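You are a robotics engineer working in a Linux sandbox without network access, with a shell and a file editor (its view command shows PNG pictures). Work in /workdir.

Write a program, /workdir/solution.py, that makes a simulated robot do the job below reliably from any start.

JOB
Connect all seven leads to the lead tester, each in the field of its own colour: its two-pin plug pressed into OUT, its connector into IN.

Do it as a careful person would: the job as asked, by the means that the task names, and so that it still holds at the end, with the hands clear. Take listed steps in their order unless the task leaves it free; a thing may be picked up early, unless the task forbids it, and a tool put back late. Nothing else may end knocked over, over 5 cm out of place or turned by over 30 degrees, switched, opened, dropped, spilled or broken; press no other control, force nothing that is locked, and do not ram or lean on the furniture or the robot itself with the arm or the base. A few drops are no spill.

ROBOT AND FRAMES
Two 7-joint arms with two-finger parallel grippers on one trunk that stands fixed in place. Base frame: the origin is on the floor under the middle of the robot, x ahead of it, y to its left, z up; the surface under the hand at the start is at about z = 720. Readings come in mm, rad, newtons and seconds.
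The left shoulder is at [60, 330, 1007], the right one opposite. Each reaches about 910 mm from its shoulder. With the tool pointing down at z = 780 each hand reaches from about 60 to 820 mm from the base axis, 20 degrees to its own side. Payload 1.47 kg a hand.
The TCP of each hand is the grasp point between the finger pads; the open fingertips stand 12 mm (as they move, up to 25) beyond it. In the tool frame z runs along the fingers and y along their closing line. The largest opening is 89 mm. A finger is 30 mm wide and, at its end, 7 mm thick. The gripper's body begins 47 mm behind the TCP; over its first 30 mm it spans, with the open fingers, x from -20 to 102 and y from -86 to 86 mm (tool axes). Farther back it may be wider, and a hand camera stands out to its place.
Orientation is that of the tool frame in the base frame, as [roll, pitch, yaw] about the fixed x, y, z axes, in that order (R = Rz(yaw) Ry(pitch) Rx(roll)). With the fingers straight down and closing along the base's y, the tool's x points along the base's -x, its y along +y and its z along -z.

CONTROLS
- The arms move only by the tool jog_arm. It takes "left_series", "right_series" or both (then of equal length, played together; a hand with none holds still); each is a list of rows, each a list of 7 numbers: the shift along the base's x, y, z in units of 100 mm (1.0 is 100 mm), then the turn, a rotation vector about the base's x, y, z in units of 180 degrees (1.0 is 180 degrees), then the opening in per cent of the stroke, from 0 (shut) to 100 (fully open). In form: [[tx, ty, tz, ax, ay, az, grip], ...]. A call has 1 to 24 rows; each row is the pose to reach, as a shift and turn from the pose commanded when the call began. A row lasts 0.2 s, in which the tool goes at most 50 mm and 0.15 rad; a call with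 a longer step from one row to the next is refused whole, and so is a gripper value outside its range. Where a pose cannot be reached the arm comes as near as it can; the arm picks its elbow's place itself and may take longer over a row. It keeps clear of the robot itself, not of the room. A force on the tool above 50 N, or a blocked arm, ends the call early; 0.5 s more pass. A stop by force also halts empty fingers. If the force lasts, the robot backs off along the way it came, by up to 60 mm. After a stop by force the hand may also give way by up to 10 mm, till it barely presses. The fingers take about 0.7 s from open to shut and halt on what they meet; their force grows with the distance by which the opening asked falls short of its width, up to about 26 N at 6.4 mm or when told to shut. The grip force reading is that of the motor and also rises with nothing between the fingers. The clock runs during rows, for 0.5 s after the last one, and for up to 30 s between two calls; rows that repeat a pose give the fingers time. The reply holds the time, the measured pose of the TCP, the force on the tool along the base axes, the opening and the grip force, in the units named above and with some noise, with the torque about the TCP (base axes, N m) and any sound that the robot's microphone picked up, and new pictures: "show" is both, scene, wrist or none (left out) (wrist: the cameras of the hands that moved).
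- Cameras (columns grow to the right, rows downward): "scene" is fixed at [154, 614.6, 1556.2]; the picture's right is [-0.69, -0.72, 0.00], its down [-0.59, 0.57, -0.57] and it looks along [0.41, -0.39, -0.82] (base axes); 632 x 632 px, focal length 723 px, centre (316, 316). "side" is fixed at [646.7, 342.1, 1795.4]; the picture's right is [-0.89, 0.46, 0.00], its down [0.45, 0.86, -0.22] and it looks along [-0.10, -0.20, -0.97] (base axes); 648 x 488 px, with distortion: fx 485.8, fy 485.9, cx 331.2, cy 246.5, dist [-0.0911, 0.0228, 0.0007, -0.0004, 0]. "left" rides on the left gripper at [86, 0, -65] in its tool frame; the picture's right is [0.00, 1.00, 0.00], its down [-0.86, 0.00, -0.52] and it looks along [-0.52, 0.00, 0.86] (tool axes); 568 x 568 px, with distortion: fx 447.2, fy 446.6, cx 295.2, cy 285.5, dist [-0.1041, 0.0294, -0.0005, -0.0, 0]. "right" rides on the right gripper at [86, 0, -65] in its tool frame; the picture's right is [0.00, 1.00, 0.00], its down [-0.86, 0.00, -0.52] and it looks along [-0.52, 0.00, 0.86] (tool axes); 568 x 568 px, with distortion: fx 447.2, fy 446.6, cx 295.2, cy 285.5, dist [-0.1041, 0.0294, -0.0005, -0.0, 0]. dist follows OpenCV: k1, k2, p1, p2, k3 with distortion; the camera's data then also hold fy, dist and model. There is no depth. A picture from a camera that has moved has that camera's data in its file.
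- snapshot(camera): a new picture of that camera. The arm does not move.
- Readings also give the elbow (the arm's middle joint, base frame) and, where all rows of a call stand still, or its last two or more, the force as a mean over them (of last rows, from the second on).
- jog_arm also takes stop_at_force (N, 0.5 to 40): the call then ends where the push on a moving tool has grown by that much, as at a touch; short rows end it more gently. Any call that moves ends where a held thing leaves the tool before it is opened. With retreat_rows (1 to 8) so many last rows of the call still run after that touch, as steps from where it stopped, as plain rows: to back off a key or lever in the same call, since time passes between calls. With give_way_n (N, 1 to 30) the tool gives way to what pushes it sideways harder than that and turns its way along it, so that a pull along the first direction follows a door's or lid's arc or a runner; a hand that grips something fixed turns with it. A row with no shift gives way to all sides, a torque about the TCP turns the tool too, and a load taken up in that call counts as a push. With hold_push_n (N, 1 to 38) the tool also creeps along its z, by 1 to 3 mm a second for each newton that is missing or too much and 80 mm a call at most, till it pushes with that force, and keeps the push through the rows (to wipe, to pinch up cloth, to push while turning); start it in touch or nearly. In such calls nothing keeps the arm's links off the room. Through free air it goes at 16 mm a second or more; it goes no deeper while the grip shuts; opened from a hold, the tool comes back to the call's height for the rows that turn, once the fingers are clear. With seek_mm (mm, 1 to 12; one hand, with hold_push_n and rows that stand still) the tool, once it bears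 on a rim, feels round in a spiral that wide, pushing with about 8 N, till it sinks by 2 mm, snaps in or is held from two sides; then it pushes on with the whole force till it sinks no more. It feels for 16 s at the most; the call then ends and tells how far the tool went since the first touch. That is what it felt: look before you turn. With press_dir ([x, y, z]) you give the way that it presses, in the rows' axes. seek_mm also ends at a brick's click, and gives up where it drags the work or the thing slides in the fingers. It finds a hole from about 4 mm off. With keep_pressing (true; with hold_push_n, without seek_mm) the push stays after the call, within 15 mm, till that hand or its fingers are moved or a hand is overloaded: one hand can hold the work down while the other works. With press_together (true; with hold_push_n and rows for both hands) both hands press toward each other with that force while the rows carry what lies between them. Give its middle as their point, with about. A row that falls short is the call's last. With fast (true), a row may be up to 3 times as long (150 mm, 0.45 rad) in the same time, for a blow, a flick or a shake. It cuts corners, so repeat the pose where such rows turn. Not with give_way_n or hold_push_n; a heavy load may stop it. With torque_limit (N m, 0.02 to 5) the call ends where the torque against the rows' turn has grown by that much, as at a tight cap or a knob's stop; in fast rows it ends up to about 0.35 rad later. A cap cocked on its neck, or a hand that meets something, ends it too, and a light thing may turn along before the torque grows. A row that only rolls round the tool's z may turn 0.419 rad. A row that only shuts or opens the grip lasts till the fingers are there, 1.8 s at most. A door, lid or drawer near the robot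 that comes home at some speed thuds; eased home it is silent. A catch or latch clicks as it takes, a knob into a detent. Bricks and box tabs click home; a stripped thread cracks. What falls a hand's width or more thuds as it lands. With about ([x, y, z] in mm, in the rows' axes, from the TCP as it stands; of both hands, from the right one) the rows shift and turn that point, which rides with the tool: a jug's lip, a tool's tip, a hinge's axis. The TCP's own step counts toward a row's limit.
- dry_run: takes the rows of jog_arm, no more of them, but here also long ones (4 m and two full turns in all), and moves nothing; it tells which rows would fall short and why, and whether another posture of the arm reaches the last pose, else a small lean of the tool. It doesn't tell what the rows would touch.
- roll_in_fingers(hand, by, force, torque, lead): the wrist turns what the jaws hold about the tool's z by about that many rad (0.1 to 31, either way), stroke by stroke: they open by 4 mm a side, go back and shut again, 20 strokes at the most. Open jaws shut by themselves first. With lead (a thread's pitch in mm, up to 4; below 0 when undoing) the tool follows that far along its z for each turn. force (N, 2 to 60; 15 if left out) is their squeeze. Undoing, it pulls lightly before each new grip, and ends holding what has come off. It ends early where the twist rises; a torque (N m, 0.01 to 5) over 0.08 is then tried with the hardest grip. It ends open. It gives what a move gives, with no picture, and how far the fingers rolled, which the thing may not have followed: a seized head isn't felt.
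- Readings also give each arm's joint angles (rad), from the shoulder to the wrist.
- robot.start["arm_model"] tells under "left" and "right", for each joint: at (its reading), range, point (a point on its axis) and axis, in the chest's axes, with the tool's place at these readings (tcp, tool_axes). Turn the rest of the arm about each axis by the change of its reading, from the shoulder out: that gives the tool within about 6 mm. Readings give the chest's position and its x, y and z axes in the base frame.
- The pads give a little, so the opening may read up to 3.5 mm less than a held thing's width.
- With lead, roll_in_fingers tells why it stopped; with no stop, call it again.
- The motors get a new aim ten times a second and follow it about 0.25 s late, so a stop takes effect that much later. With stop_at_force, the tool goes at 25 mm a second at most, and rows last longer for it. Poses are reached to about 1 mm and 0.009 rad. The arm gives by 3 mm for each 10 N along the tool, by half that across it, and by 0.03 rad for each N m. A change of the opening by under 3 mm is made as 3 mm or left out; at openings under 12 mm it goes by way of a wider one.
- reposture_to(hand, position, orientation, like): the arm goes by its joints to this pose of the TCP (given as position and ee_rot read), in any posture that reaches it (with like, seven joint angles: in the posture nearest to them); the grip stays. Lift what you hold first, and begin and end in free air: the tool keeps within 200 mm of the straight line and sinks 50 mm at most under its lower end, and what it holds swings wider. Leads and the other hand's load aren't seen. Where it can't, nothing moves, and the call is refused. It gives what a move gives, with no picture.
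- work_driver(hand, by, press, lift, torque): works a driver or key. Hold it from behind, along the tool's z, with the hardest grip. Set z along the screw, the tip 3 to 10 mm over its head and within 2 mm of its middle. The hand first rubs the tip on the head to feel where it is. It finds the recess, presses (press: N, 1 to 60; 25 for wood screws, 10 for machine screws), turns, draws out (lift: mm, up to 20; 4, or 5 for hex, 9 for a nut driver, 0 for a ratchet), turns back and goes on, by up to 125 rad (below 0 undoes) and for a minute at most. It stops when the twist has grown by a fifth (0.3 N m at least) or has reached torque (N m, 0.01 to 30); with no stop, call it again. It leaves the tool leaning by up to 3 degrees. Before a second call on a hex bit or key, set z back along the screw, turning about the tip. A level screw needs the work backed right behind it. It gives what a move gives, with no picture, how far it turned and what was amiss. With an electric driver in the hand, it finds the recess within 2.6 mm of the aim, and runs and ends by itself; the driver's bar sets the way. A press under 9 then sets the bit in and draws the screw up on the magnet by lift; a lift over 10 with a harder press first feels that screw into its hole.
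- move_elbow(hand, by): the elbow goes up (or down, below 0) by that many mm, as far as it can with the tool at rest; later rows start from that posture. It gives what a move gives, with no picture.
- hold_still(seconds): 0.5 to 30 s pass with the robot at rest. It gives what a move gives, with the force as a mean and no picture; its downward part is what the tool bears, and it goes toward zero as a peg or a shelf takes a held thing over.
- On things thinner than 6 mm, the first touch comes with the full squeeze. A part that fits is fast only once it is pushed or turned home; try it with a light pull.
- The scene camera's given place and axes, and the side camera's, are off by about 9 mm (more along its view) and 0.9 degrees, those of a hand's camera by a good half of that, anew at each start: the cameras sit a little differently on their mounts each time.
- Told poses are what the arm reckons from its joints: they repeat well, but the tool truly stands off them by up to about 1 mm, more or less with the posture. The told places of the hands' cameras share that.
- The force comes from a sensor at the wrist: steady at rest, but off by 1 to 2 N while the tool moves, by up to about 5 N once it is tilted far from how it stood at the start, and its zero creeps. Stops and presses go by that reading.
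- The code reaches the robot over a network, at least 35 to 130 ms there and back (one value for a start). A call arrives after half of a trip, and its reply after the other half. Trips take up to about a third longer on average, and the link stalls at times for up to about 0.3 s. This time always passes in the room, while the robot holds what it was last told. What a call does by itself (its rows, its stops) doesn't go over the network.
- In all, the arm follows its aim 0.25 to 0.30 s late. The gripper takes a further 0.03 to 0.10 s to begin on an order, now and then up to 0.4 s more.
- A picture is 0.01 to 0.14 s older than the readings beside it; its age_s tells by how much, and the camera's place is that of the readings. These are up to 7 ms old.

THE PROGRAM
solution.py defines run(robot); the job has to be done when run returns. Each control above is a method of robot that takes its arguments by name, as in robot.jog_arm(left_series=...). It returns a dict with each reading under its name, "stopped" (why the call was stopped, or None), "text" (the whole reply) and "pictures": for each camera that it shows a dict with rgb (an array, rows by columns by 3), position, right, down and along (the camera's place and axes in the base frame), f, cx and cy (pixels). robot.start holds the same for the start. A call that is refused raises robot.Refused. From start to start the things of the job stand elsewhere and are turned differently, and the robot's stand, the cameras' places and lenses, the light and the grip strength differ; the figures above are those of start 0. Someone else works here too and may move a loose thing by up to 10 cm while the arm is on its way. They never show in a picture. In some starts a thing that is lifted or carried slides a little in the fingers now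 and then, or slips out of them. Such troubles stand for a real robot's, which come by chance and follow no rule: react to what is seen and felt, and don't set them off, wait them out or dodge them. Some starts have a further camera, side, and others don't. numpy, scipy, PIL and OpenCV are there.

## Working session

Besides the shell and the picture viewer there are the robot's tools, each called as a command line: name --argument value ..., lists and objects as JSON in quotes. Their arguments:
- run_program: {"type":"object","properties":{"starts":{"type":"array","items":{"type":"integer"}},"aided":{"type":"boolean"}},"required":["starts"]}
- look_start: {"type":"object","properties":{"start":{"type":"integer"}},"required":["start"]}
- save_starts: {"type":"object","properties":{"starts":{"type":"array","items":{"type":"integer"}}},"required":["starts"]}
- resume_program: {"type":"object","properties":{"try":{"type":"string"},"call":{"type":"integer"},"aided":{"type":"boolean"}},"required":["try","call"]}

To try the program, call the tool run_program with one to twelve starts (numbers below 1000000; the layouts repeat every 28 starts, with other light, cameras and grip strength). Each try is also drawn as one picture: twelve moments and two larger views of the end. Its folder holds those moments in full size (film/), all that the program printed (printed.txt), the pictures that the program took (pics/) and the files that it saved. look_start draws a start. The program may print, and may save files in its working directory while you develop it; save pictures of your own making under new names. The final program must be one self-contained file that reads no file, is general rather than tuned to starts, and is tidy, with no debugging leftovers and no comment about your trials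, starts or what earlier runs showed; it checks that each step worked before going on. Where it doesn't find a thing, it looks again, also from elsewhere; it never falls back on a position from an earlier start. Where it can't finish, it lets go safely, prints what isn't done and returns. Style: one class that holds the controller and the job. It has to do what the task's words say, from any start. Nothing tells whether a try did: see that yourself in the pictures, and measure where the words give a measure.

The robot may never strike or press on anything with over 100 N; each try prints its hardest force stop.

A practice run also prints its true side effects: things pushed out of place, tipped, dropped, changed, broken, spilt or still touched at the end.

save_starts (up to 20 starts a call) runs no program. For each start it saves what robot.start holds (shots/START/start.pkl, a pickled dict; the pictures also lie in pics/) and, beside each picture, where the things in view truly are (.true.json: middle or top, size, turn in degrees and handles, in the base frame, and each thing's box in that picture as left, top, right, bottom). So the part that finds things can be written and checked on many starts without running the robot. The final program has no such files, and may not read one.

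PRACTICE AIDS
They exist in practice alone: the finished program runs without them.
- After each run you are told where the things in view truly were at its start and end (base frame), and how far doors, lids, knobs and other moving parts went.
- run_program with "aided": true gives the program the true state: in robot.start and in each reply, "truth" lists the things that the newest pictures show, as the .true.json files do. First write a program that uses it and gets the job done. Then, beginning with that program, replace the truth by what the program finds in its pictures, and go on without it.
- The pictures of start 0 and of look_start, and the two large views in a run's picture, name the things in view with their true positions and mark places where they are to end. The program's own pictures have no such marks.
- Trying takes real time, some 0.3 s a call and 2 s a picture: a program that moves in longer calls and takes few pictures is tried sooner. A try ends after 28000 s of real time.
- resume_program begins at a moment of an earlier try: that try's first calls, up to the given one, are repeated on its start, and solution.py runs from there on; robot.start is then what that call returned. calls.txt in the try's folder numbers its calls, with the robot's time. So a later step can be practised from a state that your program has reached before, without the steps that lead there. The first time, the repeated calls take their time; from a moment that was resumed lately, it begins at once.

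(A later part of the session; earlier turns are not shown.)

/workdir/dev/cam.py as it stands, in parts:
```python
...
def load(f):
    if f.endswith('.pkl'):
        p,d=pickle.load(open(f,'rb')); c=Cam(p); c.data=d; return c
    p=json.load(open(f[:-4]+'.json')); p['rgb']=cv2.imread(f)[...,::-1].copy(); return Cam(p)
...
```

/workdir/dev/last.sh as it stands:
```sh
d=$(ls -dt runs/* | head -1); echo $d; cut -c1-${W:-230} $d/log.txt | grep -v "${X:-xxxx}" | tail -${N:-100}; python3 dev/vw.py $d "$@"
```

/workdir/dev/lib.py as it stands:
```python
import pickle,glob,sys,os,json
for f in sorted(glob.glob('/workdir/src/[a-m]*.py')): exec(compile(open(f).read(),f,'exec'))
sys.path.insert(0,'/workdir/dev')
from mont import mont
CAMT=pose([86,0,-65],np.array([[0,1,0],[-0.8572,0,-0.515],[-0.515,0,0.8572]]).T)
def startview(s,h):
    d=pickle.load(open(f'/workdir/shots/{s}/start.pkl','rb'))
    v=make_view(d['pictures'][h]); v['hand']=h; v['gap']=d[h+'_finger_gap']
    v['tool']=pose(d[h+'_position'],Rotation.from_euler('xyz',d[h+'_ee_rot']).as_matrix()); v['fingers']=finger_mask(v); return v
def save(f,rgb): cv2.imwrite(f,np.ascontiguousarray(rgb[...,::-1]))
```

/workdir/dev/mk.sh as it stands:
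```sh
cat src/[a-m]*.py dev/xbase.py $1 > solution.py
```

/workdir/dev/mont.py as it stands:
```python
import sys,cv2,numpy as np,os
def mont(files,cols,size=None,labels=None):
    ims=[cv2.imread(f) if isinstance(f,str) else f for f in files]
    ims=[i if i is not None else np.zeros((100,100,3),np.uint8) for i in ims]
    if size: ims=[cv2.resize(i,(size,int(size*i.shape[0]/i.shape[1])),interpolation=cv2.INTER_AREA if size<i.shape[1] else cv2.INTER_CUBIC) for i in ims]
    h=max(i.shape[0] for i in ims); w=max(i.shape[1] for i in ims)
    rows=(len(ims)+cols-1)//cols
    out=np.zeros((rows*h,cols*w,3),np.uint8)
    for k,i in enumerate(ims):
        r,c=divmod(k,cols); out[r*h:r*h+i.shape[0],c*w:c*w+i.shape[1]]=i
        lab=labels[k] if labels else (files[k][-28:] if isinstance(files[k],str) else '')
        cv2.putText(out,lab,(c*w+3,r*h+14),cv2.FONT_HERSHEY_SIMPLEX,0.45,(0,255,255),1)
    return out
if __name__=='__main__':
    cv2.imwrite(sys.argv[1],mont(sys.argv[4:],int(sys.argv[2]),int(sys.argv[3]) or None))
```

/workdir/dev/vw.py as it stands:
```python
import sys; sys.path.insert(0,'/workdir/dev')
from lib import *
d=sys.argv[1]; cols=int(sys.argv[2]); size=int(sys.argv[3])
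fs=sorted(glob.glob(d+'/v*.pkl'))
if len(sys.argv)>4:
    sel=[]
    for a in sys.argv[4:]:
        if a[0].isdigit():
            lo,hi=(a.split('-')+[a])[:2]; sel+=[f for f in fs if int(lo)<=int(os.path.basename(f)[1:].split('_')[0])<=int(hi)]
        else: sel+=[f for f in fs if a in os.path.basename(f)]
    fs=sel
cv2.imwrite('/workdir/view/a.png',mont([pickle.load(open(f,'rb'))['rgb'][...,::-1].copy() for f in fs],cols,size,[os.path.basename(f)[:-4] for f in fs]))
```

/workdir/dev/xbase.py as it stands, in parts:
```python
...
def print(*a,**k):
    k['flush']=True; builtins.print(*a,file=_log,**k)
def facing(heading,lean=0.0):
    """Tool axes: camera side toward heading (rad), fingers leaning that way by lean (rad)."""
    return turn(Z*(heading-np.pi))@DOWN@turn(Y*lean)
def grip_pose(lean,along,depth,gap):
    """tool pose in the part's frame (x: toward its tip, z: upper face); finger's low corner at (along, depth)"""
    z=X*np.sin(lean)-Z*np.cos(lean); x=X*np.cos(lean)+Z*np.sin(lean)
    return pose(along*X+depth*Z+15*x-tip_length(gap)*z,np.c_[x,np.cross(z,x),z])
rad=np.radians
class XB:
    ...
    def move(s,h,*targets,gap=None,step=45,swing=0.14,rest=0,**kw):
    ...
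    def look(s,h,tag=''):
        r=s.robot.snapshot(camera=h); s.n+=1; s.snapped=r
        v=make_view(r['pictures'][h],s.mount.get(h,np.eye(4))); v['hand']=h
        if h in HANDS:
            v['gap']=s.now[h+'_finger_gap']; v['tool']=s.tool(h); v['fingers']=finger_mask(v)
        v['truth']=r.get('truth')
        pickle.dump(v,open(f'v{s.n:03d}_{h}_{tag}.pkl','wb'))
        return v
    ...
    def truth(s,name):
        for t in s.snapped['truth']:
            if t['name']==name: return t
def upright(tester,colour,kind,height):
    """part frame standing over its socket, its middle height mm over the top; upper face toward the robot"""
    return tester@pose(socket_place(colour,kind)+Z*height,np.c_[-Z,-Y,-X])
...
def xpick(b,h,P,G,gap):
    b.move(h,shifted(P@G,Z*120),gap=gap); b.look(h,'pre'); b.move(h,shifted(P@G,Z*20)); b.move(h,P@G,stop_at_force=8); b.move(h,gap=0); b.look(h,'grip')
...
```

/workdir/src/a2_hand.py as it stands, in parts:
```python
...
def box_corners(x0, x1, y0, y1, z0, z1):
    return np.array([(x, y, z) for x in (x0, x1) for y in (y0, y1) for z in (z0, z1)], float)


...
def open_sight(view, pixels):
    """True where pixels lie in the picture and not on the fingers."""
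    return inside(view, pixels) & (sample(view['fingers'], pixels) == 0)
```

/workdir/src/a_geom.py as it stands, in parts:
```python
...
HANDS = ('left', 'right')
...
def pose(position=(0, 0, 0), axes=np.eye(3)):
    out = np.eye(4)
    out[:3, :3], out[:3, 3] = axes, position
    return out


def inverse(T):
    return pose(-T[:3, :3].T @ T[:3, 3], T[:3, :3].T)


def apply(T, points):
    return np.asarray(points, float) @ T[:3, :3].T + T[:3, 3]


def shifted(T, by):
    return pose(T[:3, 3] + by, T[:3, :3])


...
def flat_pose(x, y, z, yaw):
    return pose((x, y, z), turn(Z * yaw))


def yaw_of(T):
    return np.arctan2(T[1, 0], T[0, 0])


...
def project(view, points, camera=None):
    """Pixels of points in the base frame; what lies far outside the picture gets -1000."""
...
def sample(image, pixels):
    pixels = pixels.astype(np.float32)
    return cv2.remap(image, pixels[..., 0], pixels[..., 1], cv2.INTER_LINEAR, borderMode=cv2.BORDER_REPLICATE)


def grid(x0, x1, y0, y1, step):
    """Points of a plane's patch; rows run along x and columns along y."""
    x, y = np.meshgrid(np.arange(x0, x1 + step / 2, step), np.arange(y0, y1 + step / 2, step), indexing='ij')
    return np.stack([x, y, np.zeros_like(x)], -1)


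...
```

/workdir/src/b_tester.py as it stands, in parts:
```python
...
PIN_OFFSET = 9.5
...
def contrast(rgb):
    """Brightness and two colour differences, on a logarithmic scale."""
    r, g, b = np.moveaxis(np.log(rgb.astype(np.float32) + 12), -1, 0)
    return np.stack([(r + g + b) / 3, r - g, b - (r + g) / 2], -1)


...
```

```bash
cd /workdir && sh dev/last.sh 4 400 3-20
```

```text
runs/009_start0
left n=12 t=3.0 real=0.7 p=[429.7 520.6 960. ] err=[-0.3  0.6  0. ] [0.002 0.004 0.004] F=[0.0, 0.1, -0.2] gap=88.9 q=[ 0.6  -0.35 -0.95  2.26 -0.41  1.1  -1.7 ]  
right n=13 t=6.5 real=0.9 p=[ 449.4 -119.7  867.9] err=[ 0.1 -1.  -0.1] [-0.002  0.003 -0.001] F=[2.1, -0.3, -2.9] gap=45.2 q=[-0.11  0.11  0.23  2.42  1.24  1.   -2.4 ]  
right n=3 t=7.8 real=0.3 p=[ 449.3 -117.8  767.8] err=[-0.   0.9 -0.2] [0.    0.003 0.002] F=[1.7, -0.4, -2.8] gap=45.2 q=[-0.1   0.42  0.24  2.36  1.36  0.88 -2.66]  
right n=1 t=9.1 real=0.3 p=[ 449.2 -118.7  747.8] err=[-0.1 -0.  -0.2] [ 0.005 -0.003  0.   ] F=[2.0, -0.1, -2.6] gap=45.2 q=[-0.1   0.48  0.24  2.34  1.39  0.87 -2.72]  
right n=1 t=10.1 real=0.3 p=[ 449.2 -118.7  748. ] err=[0.  0.  0.2] [0. 0. 0.] F=[1.8, -0.07, -2.6] gap=28.1 q=[-0.1   0.48  0.24  2.34  1.39  0.87 -2.72]  
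right n=12 t=13.2 real=2.0 p=[ 448.7 -119.1 1048.4] err=[-0.6 -0.4  0.4] [-0.005  0.    -0.005] F=[1.7, 0.0, -2.7] gap=28.1 q=[-0.13 -0.24  0.19  2.29  1.07  1.29 -1.96]  
right n=24 t=18.6 real=3.7 p=[ 387.   -31.3 1114. ] err=[-0.  -0.  -0.1] [-0.005  0.003  0.001] F=[0.92, -1.19, -1.88] gap=28.1 q=[ 0.05 -0.64  0.66  2.29  0.1   0.85 -2.64]  
right n=3 t=19.9 real=0.7 p=[ 387.   -31.2 1084.1] err=[-0.   0.1 -0. ] [ 0.002 -0.003  0.002] F=[0.8, -1.2, -1.7] gap=28.1 q=[ 0.06 -0.64  0.68  2.38  0.1   0.76 -2.62]  
right n=24 t=25.3 real=3.5 p=[536.2 167.8 864.3] err=[-16.1 -21.8  10.2] [ 0.001 -0.003 -0.001] F=[0.6, -1.2, -1.7] gap=28.1 q=[-1.65 -0.75  2.41  1.72  0.06  0.38 -2.34]  
right n=2 t=26.3 real=0.9 p=[553.  189.4 854. ] err=[ 0.7 -0.2 -0.1] [ 0.001  0.004 -0.004] F=[1.4, -1.1, -1.3] gap=28.1 q=[-1.73 -0.84  2.46  1.58  0.09  0.42 -2.35]  
right n=1 t=27.4 real=0.7 p=[551.1 189.2 825.1] err=[-1.2 -0.4 -1. ] [-0.004 -0.001  0.004] F=[0.7, -1.3, -2.0] gap=28.1 q=[-1.73 -0.88  2.48  1.59  0.1   0.37 -2.34]  
right n=1 t=28.2 real=0.6 p=[552.8 189.6 824.7] err=[ 0.5 -0.   0.6] [ 0.004  0.007 -0.003] F=[0.8, -1.2, -1.7] gap=28.1 q=[-1.74 -0.89  2.48  1.58  0.1   0.38 -2.34]  
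right n=8 t=29.4 real=0.8 p=[552.3 190.5 824. ] err=[ 0.   0.9 14.9] [ 0.004  0.007 -0.002] F=[0.2, -0.8, -1.5] gap=28.1 q=[-1.74 -0.89  2.48  1.58  0.1   0.38 -2.34] stopped in row 3 (right hand): the force on the tool changed by
{'name': 'white lead plug', 'centre': [574.0, 192.0, 801.0], 'size': [29.0, 15.0, 54.0], 'yaw': 99.0, 'tilt': 1, 'foot_top_z': [774.0, 828.0]}
right n=20 t=33.0 real=2.6 p=[555.5 189.8 823.7] err=[ 3.2  0.2 28.6] [ 0.009 -0.013 -0.003] F=[1.6, -1.0, -0.2] gap=28.1 q=[-1.73 -0.9   2.47  1.58  0.1   0.35 -2.33] stopped in row 15 (right hand): the force on the tool changed 
{'name': 'white lead plug', 'centre': [576.0, 191.0, 802.0], 'size': [29.0, 15.0, 54.0], 'yaw': 100.0, 'tilt': 3, 'foot_top_z': [775.0, 830.0]}
['time_s: 33.0', "stopped in row 15 (right hand): the force on the tool changed by as much as was asked; the commanded pose now lies on the row's line, as far along as the tool got"]
right n=1 t=34.1 real=0.8 p=[553.3 191.  822.8] err=[-2.2  1.2 -0.9] [-0.012  0.009  0.005] F=[0.79, -1.29, -1.45] gap=38.0 q=[-1.74 -0.9   2.48  1.57  0.1   0.37 -2.34]  
right n=5 t=35.7 real=0.8 p=[513.5 183.7 879.8] err=[-0.  -0.6 -0.2] [ 0.002  0.    -0.001] F=[0.7, -1.0, -1.5] gap=38.0 q=[-1.58 -0.73  2.38  1.72  0.05  0.43 -2.31]  
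{'name': 'white lead plug', 'centre': [576.0, 183.0, 791.0], 'size': [29.0, 15.0, 54.0], 'yaw': 157.0, 'tilt': 104, 'foot_top_z': [771.0, 811.0]}
right n=4 t=37.3 real=0.4 p=[464.2  83.8 999.6] err=[ 0.7  0.1 -0.2] [ 0.003 -0.002  0.002] F=[1.2, -1.1, -1.6] gap=38.0 q=[-1.   -0.21  1.83  2.08 -0.36  0.56 -2.16]  
{'name': 'white lead connector', 'centre': [496.0, -1.0, 743.0], 'size': [21.0, 14.0, 52.0], 'yaw': -89.0, 'tilt': 44, 'foot_top_z': [717.0, 769.0]}
every row is in reach
```

View /workdir/view/a.png

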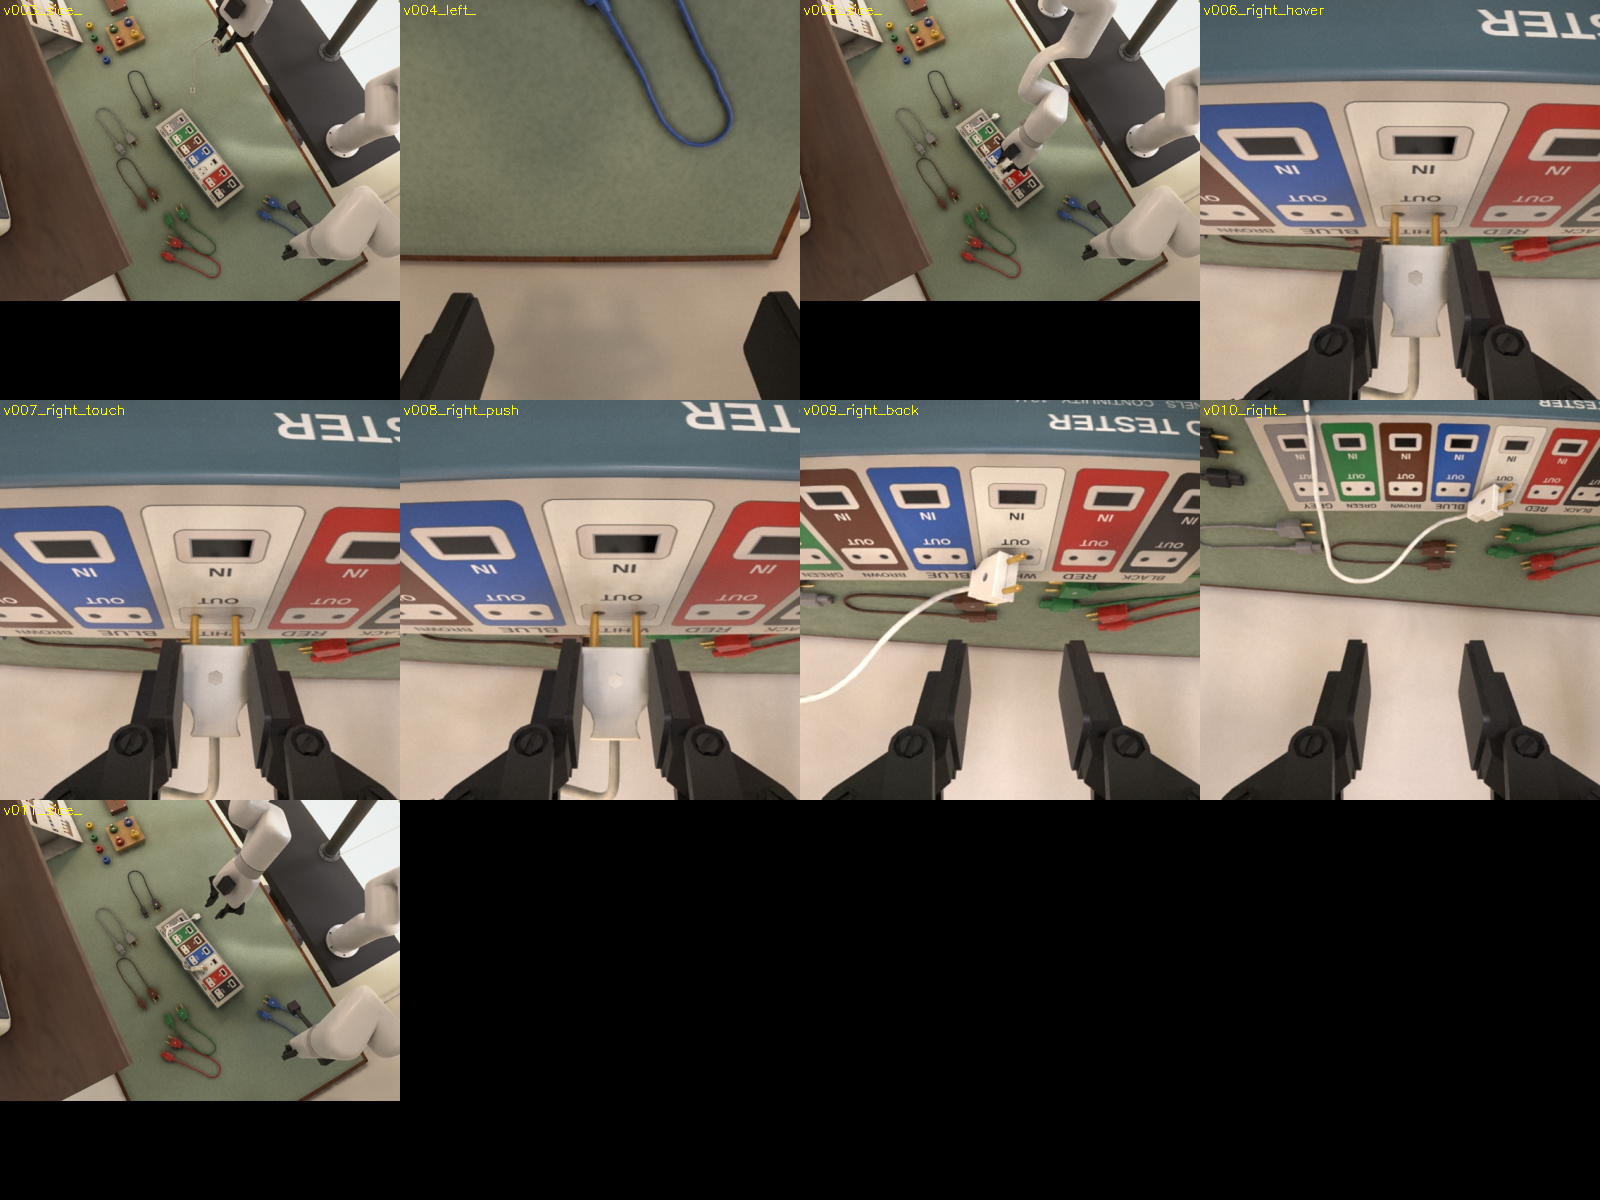

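View /workdir/runs/009_start0/film.png

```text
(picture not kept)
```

```bash
cd /workdir && cat >> dev/lib.py <<'E'
np.set_printoptions(precision=2,suppress=True,linewidth=200)
def loadrun(d,cal=None):
    T,m=pickle.load(open((cal or d)+'/cal.pkl','rb')); vs=[]
    for f in sorted(glob.glob(d+'/v*.pkl')):
        v=pickle.load(open(f,'rb')); v['name']=os.path.basename(f)[:-4]
        if v['hand'] in HANDS: v['pose']=v['told']@m[v['hand']]; vs.append(v)
    return T,vs
E
cat > dev/p1.py <<'E'
import sys; sys.path.insert(0,'dev')
from lib import *
for s in (5,8,11,13,26,27):
    T,vs=loadrun(f'runs/008_start{s}')
    print('start',s,T[:3,3],np.degrees(yaw_of(T)))
    pts=np.array([apply(T,[-28,72,0]),apply(T,[25,24,0]),apply(T,[-130,0,-55]),apply(T,[0,230,-55])])
    for v in vs[:16]:
        px=project(v,pts[None]); ok=open_sight(v,px)[0]; c=sample(contrast(cv2.GaussianBlur(v['rgb'],(0,0),1.)),px)[0]
        if s in (5,8): print(v['name'],*[c[i] if ok[i] else '-' for i in range(4)], v['rgb'].mean().round(), v['rgb'][-30:-10,10:30].mean((0,1)))
    print([t['name'] for t in vs[19]['truth']],[t['name'] for t in vs[27]['truth']])
E
python3 dev/p1.py
```

```text
start 5 [590.97  78.01 775.02] -15.448515658255396
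v001_left_survey [ 5.03  0.1  -0.15] - [ 4.77 -0.1  -0.05] [ 4.27 -0.07 -0.14] 86.0 [30.43 29.66 29.09]
v002_left_survey [ 4.94  0.05 -0.13] - - [ 4.18 -0.08 -0.12] 72.0 [21.07 20.8  19.26]
v003_left_survey [ 4.97  0.09 -0.17] [ 5.01  0.07 -0.17] - [ 4.33 -0.08 -0.13] 98.0 [27.59 27.21 26.01]
v004_left_survey [ 4.81  0.18 -0.21] [ 4.95  0.05 -0.15] [ 4.55 -0.1  -0.06] [ 4.27 -0.06 -0.13] 91.0 [27.48 26.93 26.98]
v005_right_survey - - - - 121.0 [37.68 35.83 34.56]
v006_right_survey - - - - 108.0 [31.89 30.27 28.06]
v007_right_survey [ 5.02  0.08 -0.16] [ 4.98  0.09 -0.18] - - 92.0 [27.15 25.62 22.95]
v008_right_survey [ 5.02  0.14 -0.19] [ 5.04  0.08 -0.18] [ 4.84 -0.05 -0.13] [ 4.94  0.09 -0.2 ] 106.0 [33.28 30.9  28.86]
v009_left_cal [ 5.11  0.05 -0.14] [ 5.13  0.06 -0.13] - [ 4.36 -0.06 -0.13] 92.0 [31.25 30.93 29.93]
v010_left_cal [ 4.91  0.07 -0.16] [ 4.98  0.06 -0.15] - [ 4.1   0.05 -0.08] 85.0 [18.33 19.29 17.64]
v011_left_cal [ 5.12  0.05 -0.11] [ 5.11  0.05 -0.13] [ 4.8  -0.11 -0.05] [ 4.3  -0.08 -0.11] 95.0 [34.83 32.94 30.68]
v012_left_cal [ 5.03  0.06 -0.12] [ 5.01  0.06 -0.15] [ 4.77 -0.1  -0.04] - 91.0 [28.8  26.67 24.23]
v013_right_cal [ 4.93  0.06 -0.12] [ 4.96  0.1  -0.2 ] [ 4.83 -0.05 -0.12] - 90.0 [27.79 26.35 24.58]
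v014_right_cal - [ 5.    0.08 -0.17] - - 84.0 [20.65 21.07 17.43]
v015_right_cal - [ 4.93  0.06 -0.12] - - 102.0 [33.11 31.84 31.16]
v016_right_cal - [ 5.03  0.09 -0.18] [ 4.74 -0.08 -0.09] - 96.0 [35.41 33.57 32.6 ]
['black lead', 'black lead plug', 'black lead connector', 'red lead', 'red lead plug', 'red lead connector', 'white lead', 'white lead plug', 'white lead connector', 'blue lead', 'blue lead plug', 'blue lead connector', 'brown lead', 'brown lead plug', 'brown lead connector', 'green lead'] ['black lead', 'black lead plug', 'black lead connector', 'red lead', 'red lead plug', 'red lead connector', 'white lead', 'white lead plug', 'white lead connector', 'blue lead', 'blue lead plug', 'blue lead connector', 'brown lead', 'brown lead plug', 'brown lead connector', 'green lead']
start 8 [567.68  41.81 774.24] -0.7914269424946038
v001_left_survey [ 4.96  0.11 -0.23] - - [ 4.36 -0.04 -0.22] 80.0 [31.07 27.34 23.2 ]
v002_left_survey [ 4.94  0.08 -0.21] - - [ 4.3  -0.04 -0.22] 80.0 [26.1  23.49 19.29]
v003_left_survey [ 4.93  0.19 -0.24] [ 5.02  0.11 -0.23] - [ 4.41 -0.04 -0.22] 97.0 [31.82 28.   23.29]
v004_left_survey [ 4.92  0.19 -0.24] [ 5.02  0.11 -0.22] [ 4.63 -0.05 -0.17] [ 4.35 -0.04 -0.21] 88.0 [35.18 31.09 27.29]
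v005_right_survey - - - - 107.0 [25.91 23.49 22.05]
v006_right_survey - - - - 106.0 [21.38 18.9  16.62]
v007_right_survey [ 4.92  0.16 -0.25] [ 4.95  0.11 -0.24] - - 96.0 [22.21 19.48 16.93]
v008_right_survey [ 4.96  0.17 -0.25] [ 4.99  0.11 -0.23] [ 4.7  -0.02 -0.2 ] [ 4.3  -0.03 -0.22] 95.0 [24.19 21.57 19.43]
v009_left_cal [ 5.09  0.09 -0.2 ] [ 5.12  0.1  -0.23] - [ 4.47 -0.04 -0.21] 92.0 [39.48 35.44 31.02]
v010_left_cal [ 5.04  0.08 -0.21] [ 5.06  0.1  -0.22] - [ 4.92  0.08 -0.2 ] 99.0 [25.73 24.4  20.61]
v011_left_cal [ 5.01  0.09 -0.21] [ 5.02  0.1  -0.23] [ 4.67 -0.03 -0.18] [ 4.39 -0.03 -0.21] 84.0 [30.62 26.79 22.79]
v012_left_cal [ 4.9   0.1  -0.21] [ 4.89  0.11 -0.22] [ 4.62 -0.03 -0.17] [ 4.22 -0.04 -0.21] 74.0 [19.55 16.71 13.57]
v013_right_cal [ 4.88  0.09 -0.21] [ 4.93  0.11 -0.23] - - 85.0 [20.37 18.07 16.16]
v014_right_cal - [ 5.04  0.11 -0.23] - - 107.0 [13.79 12.23  9.63]
v015_right_cal - [ 4.78  0.1  -0.21] [ 4.62 -0.03 -0.18] - 77.0 [9.83 7.89 5.77]
v016_right_cal - [ 5.01  0.11 -0.23] [ 4.75 -0.02 -0.21] - 87.0 [9.3  7.39 5.27]
['black lead', 'black lead plug', 'black lead connector', 'red lead', 'red lead plug', 'red lead connector', 'white lead', 'white lead plug', 'white lead connector', 'blue lead', 'blue lead plug', 'blue lead connector', 'brown lead', 'brown lead plug', 'brown lead connector', 'green lead'] ['black lead', 'black lead plug', 'black lead connector', 'red lead', 'red lead plug', 'red lead connector', 'white lead', 'white lead plug', 'white lead connector', 'blue lead', 'blue lead plug', 'blue lead connector', 'brown lead', 'brown lead plug', 'brown lead connector', 'green lead']
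start 11 [559.12  48.49 775.14] 7.358275621328782
['black lead', 'black lead plug', 'black lead connector', 'red lead', 'red lead plug', 'red lead connector', 'white lead', 'white lead plug', 'white lead connector', 'blue lead', 'blue lead plug', 'blue lead connector', 'brown lead', 'brown lead plug', 'brown lead connector', 'green lead'] ['black lead', 'black lead plug', 'black lead connector', 'red lead', 'red lead plug', 'red lead connector', 'white lead', 'white lead plug', 'white lead connector', 'blue lead', 'blue lead plug', 'blue lead connector', 'brown lead', 'brown lead plug', 'brown lead connector', 'green lead']
start 13 [547.76  76.74 775.54] 12.61923299293731
['black lead', 'black lead plug', 'black lead connector', 'red lead', 'red lead plug', 'red lead connector', 'white lead', 'white lead plug', 'white lead connector', 'blue lead', 'blue lead plug', 'blue lead connector', 'brown lead', 'brown lead plug', 'brown lead connector', 'green lead'] ['black lead', 'black lead plug', 'black lead connector', 'red lead', 'red lead plug', 'red lead connector', 'white lead', 'white lead plug', 'white lead connector', 'blue lead', 'blue lead plug', 'blue lead connector', 'brown lead', 'brown lead plug', 'brown lead connector', 'green lead']
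start 26 [596.5  -34.21 774.67] -0.44524585410406053
['black lead', 'black lead plug', 'black lead connector', 'red lead', 'red lead plug', 'red lead connector', 'white lead', 'white lead plug', 'white lead connector', 'blue lead', 'blue lead plug', 'blue lead connector', 'brown lead', 'brown lead plug', 'brown lead connector', 'green lead'] ['black lead', 'black lead plug', 'black lead connector', 'red lead', 'red lead plug', 'red lead connector', 'white lead', 'white lead plug', 'white lead connector', 'blue lead', 'blue lead plug', 'blue lead connector', 'brown lead', 'brown lead plug', 'brown lead connector', 'green lead']
start 27 [627.66  48.92 775.68] -1.425683722679345
['black lead', 'black lead plug', 'black lead connector', 'red lead', 'red lead plug', 'red lead connector', 'white lead', 'white lead plug', 'white lead connector', 'blue lead', 'blue lead plug', 'blue lead connector', 'brown lead', 'brown lead plug', 'brown lead connector', 'green lead'] ['black lead', 'black lead plug', 'black lead connector', 'red lead', 'red lead plug', 'red lead connector', 'white lead', 'white lead plug', 'white lead connector', 'blue lead', 'blue lead plug', 'blue lead connector', 'brown lead', 'brown lead plug', 'brown lead connector', 'green lead']
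```

```bash
cd /workdir && mv src/a2_hand.py src/a_hand.py && cat > src/d_parts.py <<'E'


# ---------------------------------------------------------------- the ends of a lead
# A part's frame: x toward its tip, y along its width. Each piece of it is a tube of sections
# (x, half width, half thickness) with a squareness, a sideways offset and a material.

PIN = [(11, 2, 2), (25.5, 2, 2), (27, 1, 1)]
BARREL = [(11.5, 4, 4), (26, 4, 4)]
CORD = ([(-42, 2.2, 2.2), (-27, 2.2, 2.2)], 2, 0, 'body')
PIECES = {
    'plug': [([(-27, 9.5, 7.5), (-22, 8.9, 7.5), (-16, 8.9, 7.5), (-9, 13.65, 7.5), (11, 13.9, 7.5)], 8, 0, 'body'),
             (PIN, 2, -PIN_OFFSET, 'brass'), (PIN, 2, PIN_OFFSET, 'brass'), CORD],
    'connector': [([(-26, 3.3, 3.3), (-15, 4.6, 4.6), (-15, 9, 5.5), (-13, 10.5, 7), (10, 10.5, 7), (11.5, 9, 5.5)],
                   5, 0, 'body'), (BARREL, 2, -4, 'body'), (BARREL, 2, 4, 'body'), CORD]}
TIP = {'plug': 27.0, 'connector': 26.0}
WIDTH = {'plug': 28.0, 'connector': 21.0}
LYING = {'plug': 7.5, 'connector': 7.0}


def even_points(line, step):
    """A polyline resampled in even steps of at most step."""
    along = np.append(0, np.cumsum(np.linalg.norm(np.diff(line, axis=0), axis=1)))
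    at = np.linspace(0, along[-1], max(int(np.ceil(along[-1] / step)), 4) + 1)
    return np.stack([np.interp(at, along, column) for column in np.transpose(line)], 1)


def tube(sections, squareness, offset, step):
    """Middles and outward area vectors of the facets of a closed tube."""
    sections = np.array([(sections[0][0], 0, 0), *sections, (sections[-1][0], 0, 0)], float)
    angle = np.linspace(0, 2 * np.pi, 97)
    ring = np.stack([np.cos(angle), np.sin(angle)], 1)
    size = sections[:, 1:].max(0)
    ring = even_points(size * ring / np.linalg.norm(ring, squareness, axis=1, keepdims=True), step) / size
    profile = np.vstack([even_points(part, step)[k:] for k, part in ((0, sections[:2]), (1, sections[1:-1]),
                                                                     (1, sections[-2:]))])
    mesh = np.concatenate([np.repeat(profile[:, None, :1], len(ring), 1), profile[:, None, 1:] * ring], -1)
    a, b, c, d = mesh[:-1, :-1], mesh[:-1, 1:], mesh[1:, 1:], mesh[1:, :-1]
    return ((a + b + c + d) / 4 + Y * offset).reshape(-1, 3), np.cross(c - a, d - b).reshape(-1, 3) / 2


def part_skin(kind, step):
    """Facets of a part: middles, area vectors, and whether each is of brass."""
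    tubes = [tube(sections, squareness, offset, step) for sections, squareness, offset, _ in PIECES[kind]]
    brass = [np.full(len(points), piece[3] == 'brass') for (points, _), piece in zip(tubes, PIECES[kind])]
    return np.vstack([t[0] for t in tubes]), np.vstack([t[1] for t in tubes]), np.concatenate(brass)
E
cat >> dev/lib.py <<'E'
def truthpose(v,colour,kind):
    tr={t['name']:t for t in v['truth']}
    t=tr.get(f'{colour} lead {kind}')
    if t is None: return None
    a=np.radians(t['yaw']+90); d=np.array([np.cos(a),np.sin(a),0])
    if d@(np.array(t['centre'])-tr[colour+' lead']['centre'])<0: a+=np.pi
    return flat_pose(t['centre'][0],t['centre'][1],720+LYING[kind],a)
def partmask(v,T,kind,k=1,org=(0,0),shape=None):
    m=np.zeros(shape or (568*k,568*k),np.uint8)
    for sec,sq,off,mat in PIECES[kind]:
        for a,b in zip(sec[:-1],sec[1:]):
            an=np.linspace(0,2*np.pi,33); r=np.stack([np.cos(an),np.sin(an)],1); r/=np.linalg.norm(r,sq,axis=1,keepdims=True)
            p=np.vstack([np.c_[np.full(33,s[0]),r[:,0]*s[1]+off,r[:,1]*s[2]] for s in (a,b)])
            px=(project(v,apply(T,p))-org+0.5)*k-0.5
            cv2.fillConvexPoly(m,cv2.convexHull(np.round(px).astype(np.int32)),2 if mat=='brass' else 1)
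    return m
def crop(v,T,kind,size=300,img=None,half=45,line=True):
    c=project(v,T[:3,3]); r=int(half*447/np.linalg.norm(T[:3,3]-v['pose'][:3,3])); k=4
    org=np.round(c-r); src=v['rgb'] if img is None else img
    im=cv2.warpAffine(src,np.array([[k,0,-org[0]*k+(k-1)/2],[0,k,-org[1]*k+(k-1)/2]]),(2*r*k,2*r*k),flags=cv2.INTER_CUBIC)
    if img is None: im=(255*(im/255.)**0.75).astype(np.uint8)
    if line:
        m=partmask(v,T,kind,k,org,im.shape[:2]); cs,_=cv2.findContours((m>0).astype(np.uint8),cv2.RETR_LIST,cv2.CHAIN_APPROX_NONE)
        cv2.drawContours(im,cs,-1,(255,255,0),max(1,int(2*r*k/size*0.8)))
    return cv2.resize(im,(size,size),interpolation=cv2.INTER_AREA)
def tiles(ims,cols,f='/workdir/view/a.png'):
    while len(ims)%cols: ims.append(np.zeros_like(ims[0]))
    save(f,np.vstack([np.hstack(ims[i:i+cols]) for i in range(0,len(ims),cols)]))
E
cat > dev/p2.py <<'E'
import sys; sys.path.insert(0,'dev')
from lib import *
for k in PIECES:
    for st in (1,2,4): p,n,b=part_skin(k,st); print(k,st,len(p),(n*p).sum()/3)
T,vs=loadrun('runs/008_start5'); ims=[]
for i,c in ((16,'blue'),(17,'blue'),(21,'red'),(22,'white'),(23,'white'),(25,'black')):
    for k in PIECES: ims.append(crop(vs[i],truthpose(vs[i],c,k),k,400,half=38))
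tiles(ims,4)
E
python3 dev/p2.py
```

```text
plug 1 6561 13882.180186588152
plug 2 1785 13779.090643242993
plug 4 530 13478.633786776098
connector 1 5630 9533.849595536793
connector 2 1584 9404.804344971224
connector 4 536 8998.621865390714
```

View /workdir/view/a.png

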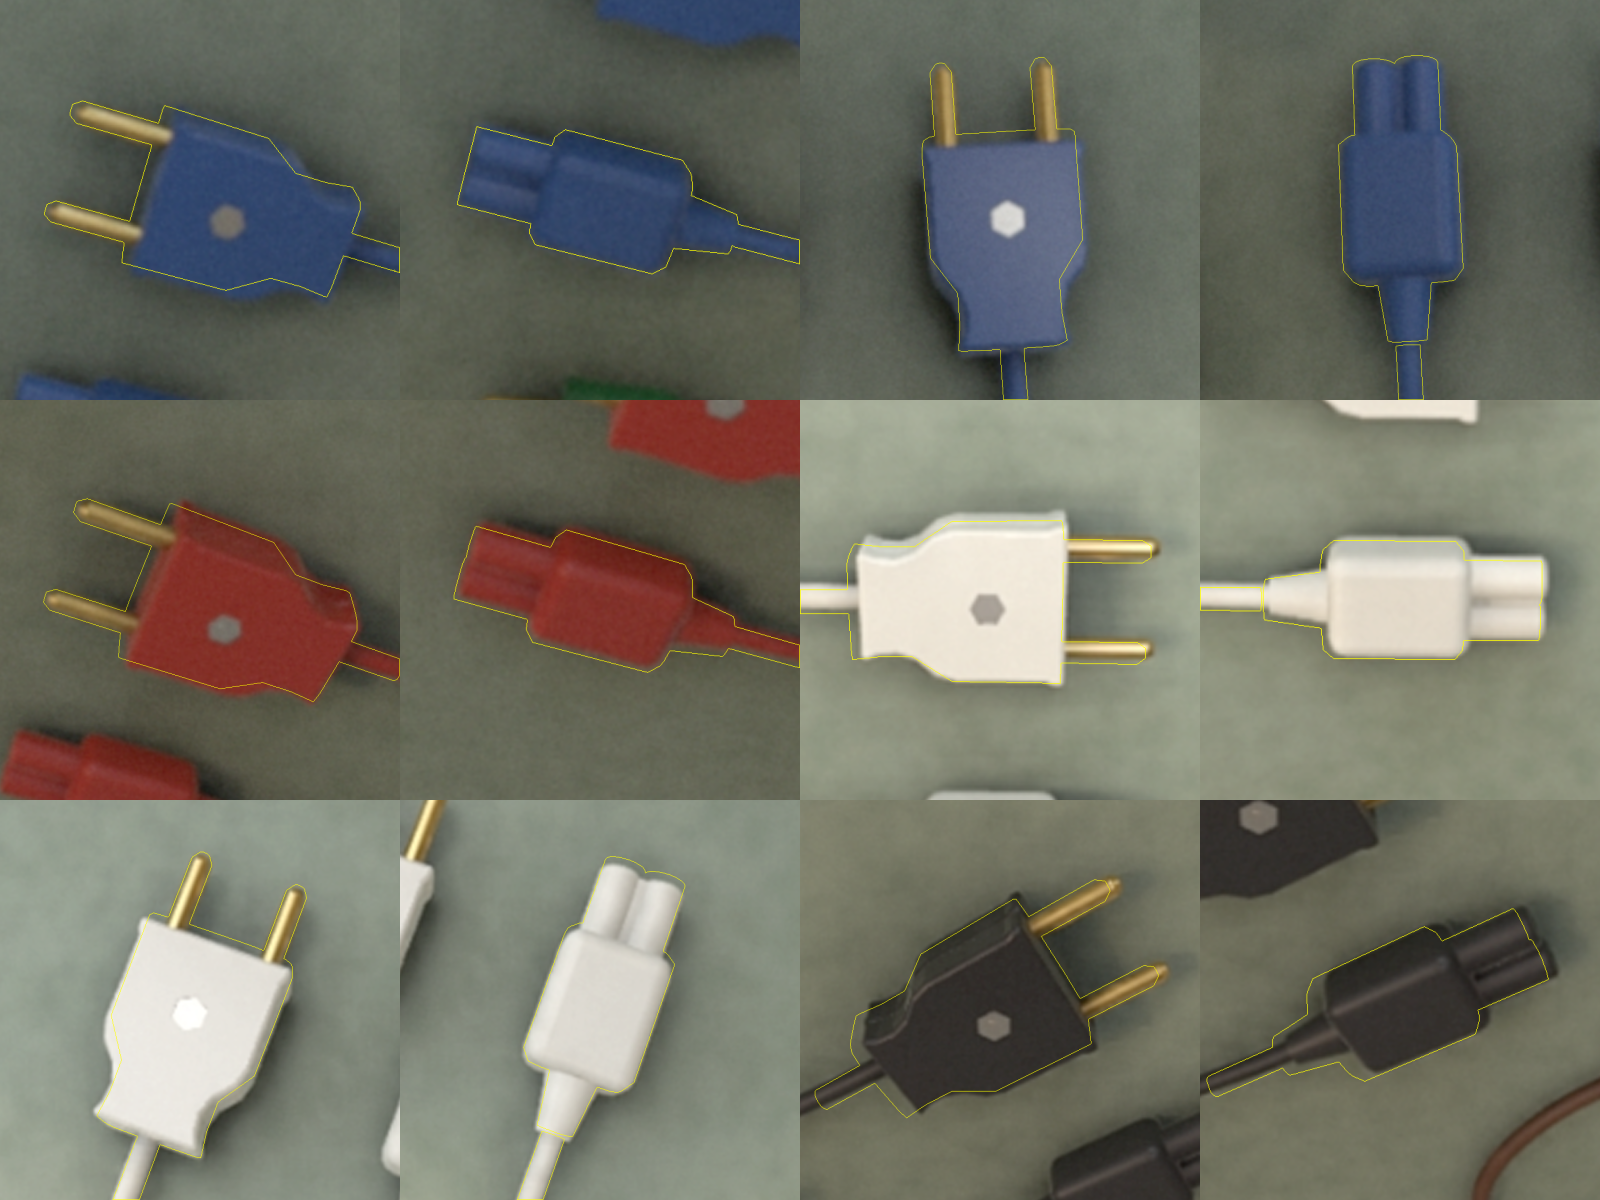

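```bash
cd /workdir && python3 - <<'E'
s=open('src/d_parts.py').read()
s=s.replace("PIN = [(11, 2, 2)","PIN = [(9.5, 2, 2)")
s=s.replace("""[([(-27, 9.5, 7.5), (-22, 8.9, 7.5), (-16, 8.9, 7.5), (-9, 13.65, 7.5), (11, 13.9, 7.5)], 8, 0, 'body'),""","""[([(-27, 9.6, 7.5), (-23, 8.8, 7.5), (-18.5, 8.9, 7.5), (-11.5, 13.4, 7.5), (9.5, 14, 7.5)], 12, 0, 'body'),""")
open('src/d_parts.py','w').write(s)
E
cat > dev/p3.py <<'E'
import sys; sys.path.insert(0,'dev')
from lib import *
import matplotlib
E
python3 dev/p3.py 2>&1 | tail -1
cat > dev/p3.py <<'E'
import sys; sys.path.insert(0,'dev')
from lib import *
# ring colour vs interior
rows={}
for s in (5,8,11,13,26,27):
    T,vs=loadrun(f'runs/008_start{s}')
    white={}
    for h in HANDS:
        w=[]
        for v in vs[8:16]:
            if v['hand']!=h: continue
            px=project(v,apply(T,grid(-60,0,-120,120,48)*0+np.array([[(x,y,0) for y in (-120,-72,-24,24,72,120)] for x in (-79,28)])))
            w+=list(sample(contrast(v['rgb']),px)[open_sight(v,px)])
        white[h]=np.median(w,0)
    print(s,white)
    for v in vs:
        c=contrast(cv2.GaussianBlur(v['rgb'],(0,0),0.8))
        for col in ('black','red','white','blue','brown'):
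            for k in PIECES:
                P=truthpose(v,col,k)
                if not open_sight(v,project(v,apply(P,box_corners(-45,45,-30,30,-7,7))[None])).all(): continue
                if np.linalg.norm(P[:3,3]-v['pose'][:3,3])>450: continue
                m=partmask(v,P,k); d=cv2.distanceTransform((m==0).astype(np.uint8),cv2.DIST_L2,3)*np.linalg.norm(P[:3,3]-v['pose'][:3,3])/447
                ring=np.median(c[(d>12)&(d<30)],0); inn=cv2.erode((m==1).astype(np.uint8),np.ones((5,5)))>0
                rows.setdefault(col,[]).append(c[inn][::7]-ring)
                rows.setdefault('halo',[]).append(c[(d>2)&(d<4)][::7]-ring)
                rows.setdefault('table',[]).append(c[(d>12)&(d<30)][::50]-ring)
                rows.setdefault('table-white',[]).append((ring-white[v['hand']])[None])
                if k=='plug' and np.linalg.norm(P[:3,3]-v['pose'][:3,3])<250:
                    b=c[m==2]-ring; rows.setdefault('brass',[]).append(b[b[:,1]>np.median(b[:,1])])
for k,r in rows.items():
    r=np.vstack(r); print(k,len(r)); print(np.percentile(r,[2,15,50,85,98],axis=0).T)
E
python3 dev/p3.py
```

```text
ModuleNotFoundError: No module named 'matplotlib'
5 {'left': array([ 5.06,  0.05, -0.13], dtype=float32), 'right': array([ 5.03,  0.08, -0.16], dtype=float32)}
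8 {'left': array([ 5.02,  0.09, -0.22], dtype=float32), 'right': array([ 4.95,  0.11, -0.23], dtype=float32)}
11 {'left': array([ 4.93,  0.08, -0.17], dtype=float32), 'right': array([ 5.11,  0.15, -0.24], dtype=float32)}
13 {'left': array([ 5.03,  0.12, -0.15], dtype=float32), 'right': array([ 5.03,  0.07, -0.11], dtype=float32)}
26 {'left': array([ 5.12,  0.08, -0.17], dtype=float32), 'right': array([ 5.03,  0.06, -0.14], dtype=float32)}
27 {'left': array([ 4.89,  0.11, -0.19], dtype=float32), 'right': array([ 4.95,  0.1 , -0.18], dtype=float32)}
blue 16330
[[-0.56 -0.33 -0.21 -0.05  0.18]
 [-0.38 -0.32 -0.24 -0.14  0.01]
 [ 0.2   0.59  0.73  0.82  0.87]]
halo 32521
[[-0.84 -0.48 -0.23 -0.06  0.19]
 [-0.07 -0.02  0.    0.03  0.28]
 [-0.18 -0.03  0.    0.04  0.14]]
table 57256
[[-0.68 -0.2   0.    0.09  0.41]
 [-0.07 -0.01  0.    0.02  0.43]
 [-0.31 -0.02  0.    0.02  0.13]]
table-white 198
[[-0.71 -0.57 -0.45 -0.24 -0.04]
 [-0.17 -0.13 -0.1  -0.08 -0.02]
 [-0.07 -0.05 -0.01  0.04  0.11]]
white 12920
[[ 0.1   0.42  0.52  0.59  0.73]
 [-0.02  0.05  0.08  0.09  0.1 ]
 [-0.01  0.03  0.04  0.09  0.16]]
brown 4964
[[-1.07 -0.78 -0.53 -0.32  0.48]
 [ 0.    0.19  0.36  0.43  0.48]
 [-0.39 -0.32 -0.23 -0.1   0.06]]
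red 11937
[[-0.65 -0.46 -0.37 -0.24  0.13]
 [ 0.08  0.87  1.04  1.13  1.17]
 [-0.62 -0.55 -0.47 -0.36  0.  ]]
black 20620
[[-1.1  -0.96 -0.79 -0.42  0.06]
 [ 0.01  0.05  0.09  0.12  0.14]
 [-0.01  0.04  0.08  0.11  0.17]]
brass 17190
[[-0.57 -0.36 -0.04  0.26  0.48]
 [ 0.15  0.19  0.25  0.29  0.74]
 [-0.72 -0.61 -0.5  -0.37 -0.23]]
```

```bash
cd /workdir && cat > dev/e8.py <<'E'
def raw(b,h,rows,**kw):
    t=time.time(); r=b.now=b.robot.jog_arm(**{h+'_series':[[x/100,y/100,z/100,0,0,0,b.opening[h]/0.889] for x,y,z in rows]},**kw)
    print('raw',rows[-1],len(rows),f'real={time.time()-t:.1f}',r[h+'_position'],r[h+'_ee_rot'],r[h+'_ft_force'],r[h+'_finger_gap'],[l for l in r['text'].split('\n') if not l.startswith(('left','right','chest'))])
    return r
def run(robot):
    b=XB(robot); b.tester,b.mount=pickle.load(open('/workdir/runs/005_start0/cal.pkl','rb')); h='right'
    b.move('left',pose([430,520,960],facing(rad(270),rad(-5))))
    P=flat_pose(449,-100,727.5,rad(91)); G=grip_pose(rad(60),-8,-6,28)
    xpick(b,h,P,G,45)
    U=lambda ht,du=0,dv=0: b.tester@pose([du,dv,0])@inverse(b.tester)@upright(b.tester,'green','plug',ht)@G
    b.move(h,shifted(P@G,Z*100),shifted(P@G,[-80,-60,120]),step=25)
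    b.move(h,U(70,-100,-80),U(50,0,0),step=20); b.look('side')
    for du,dv in ((0,0),(2.5,0),(0,2),(-2.5,-1.5),(-3.5,0.5),(1.5,-2)):
        print('---',du,dv)
        b.move(h,U(34,du,dv)); b.move(h,U(30,du,dv)); b.look(h,'hover'); print(b.truth('white lead plug'))
        raw(b,h,[(0,0,0)]*2,hold_push_n=10,press_dir=[0,0,-1],seek_mm=4); b.look(h,'seek'); print(b.truth('white lead plug'))
        raw(b,h,[(0,0,0)])
        raw(b,h,[(0,0,8),(0,0,16),(0,0,24),(0,0,32)]); b.look(h,'up'); print(b.truth('white lead plug'))
E
sh dev/mk.sh dev/e8.py
```

```text
(no output)
```

run_program --starts '[0]' --aided true

```text
start 0: the program ran to its end; ended at 69 s after 58 calls; force stops 0; side effects: white lead plug is still touched; picture: runs/010_start0/film.png
truly, at the start (base frame, mm): black lead middle [629.0, -224.0, 723.0]; black lead plug middle [604.0, -115.0, 727.0], turned 0.0 degrees; black lead connector middle [656.0, -117.0, 727.0], turned 0.0 degrees; red lead middle [720.0, 462.0, 723.0]; red lead plug middle [767.0, 360.0, 727.0], turned -142.0 degrees; red lead connector middle [806.0, 393.0, 727.0], turned -142.0 degrees; white lead middle [477.0, -208.0, 723.0]; white lead plug middle [449.0, -100.0, 727.0], turned 1.0 degrees; white lead connector middle [501.0, -101.0, 727.0], turned 1.0 degrees; blue lead middle [368.0, 503.0, 723.0]; blue lead plug middle [403.0, 397.0, 727.0], turned -148.0 degrees; blue lead connector middle [447.0, 426.0, 727.0], turned -148.0 degrees; brown lead middle [802.0, 78.0, 723.0]; brown lead plug middle [758.0, 181.0, 727.0], turned 10.0 degrees; brown lead connector middle [809.0, 188.0, 727.0], turned 10.0 degrees; green lead middle [695.0, 386.0, 723.0]
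truly, at the end (base frame, mm): black lead middle [629.0, -224.0, 723.0]; black lead plug middle [604.0, -115.0, 727.0], turned 0.0 degrees; black lead connector middle [656.0, -117.0, 727.0], turned 0.0 degrees; red lead middle [720.0, 462.0, 723.0]; red lead plug middle [767.0, 360.0, 727.0], turned -142.0 degrees; red lead connector middle [806.0, 393.0, 727.0], turned -142.0 degrees; white lead middle [565.0, 50.0, 814.0]; white lead plug middle [595.0, 51.0, 829.0], turned 99.0 degrees; white lead connector middle [534.0, -84.0, 748.0], turned 112.0 degrees; blue lead middle [368.0, 503.0, 723.0]; blue lead plug middle [403.0, 397.0, 727.0], turned -148.0 degrees; blue lead connector middle [447.0, 426.0, 727.0], turned -148.0 degrees; brown lead middle [802.0, 78.0, 723.0]; brown lead plug middle [758.0, 181.0, 727.0], turned 10.0 degrees; brown lead connector middle [809.0, 188.0, 727.0], turned 10.0 degrees; green lead middle [695.0, 386.0, 723.0]
```

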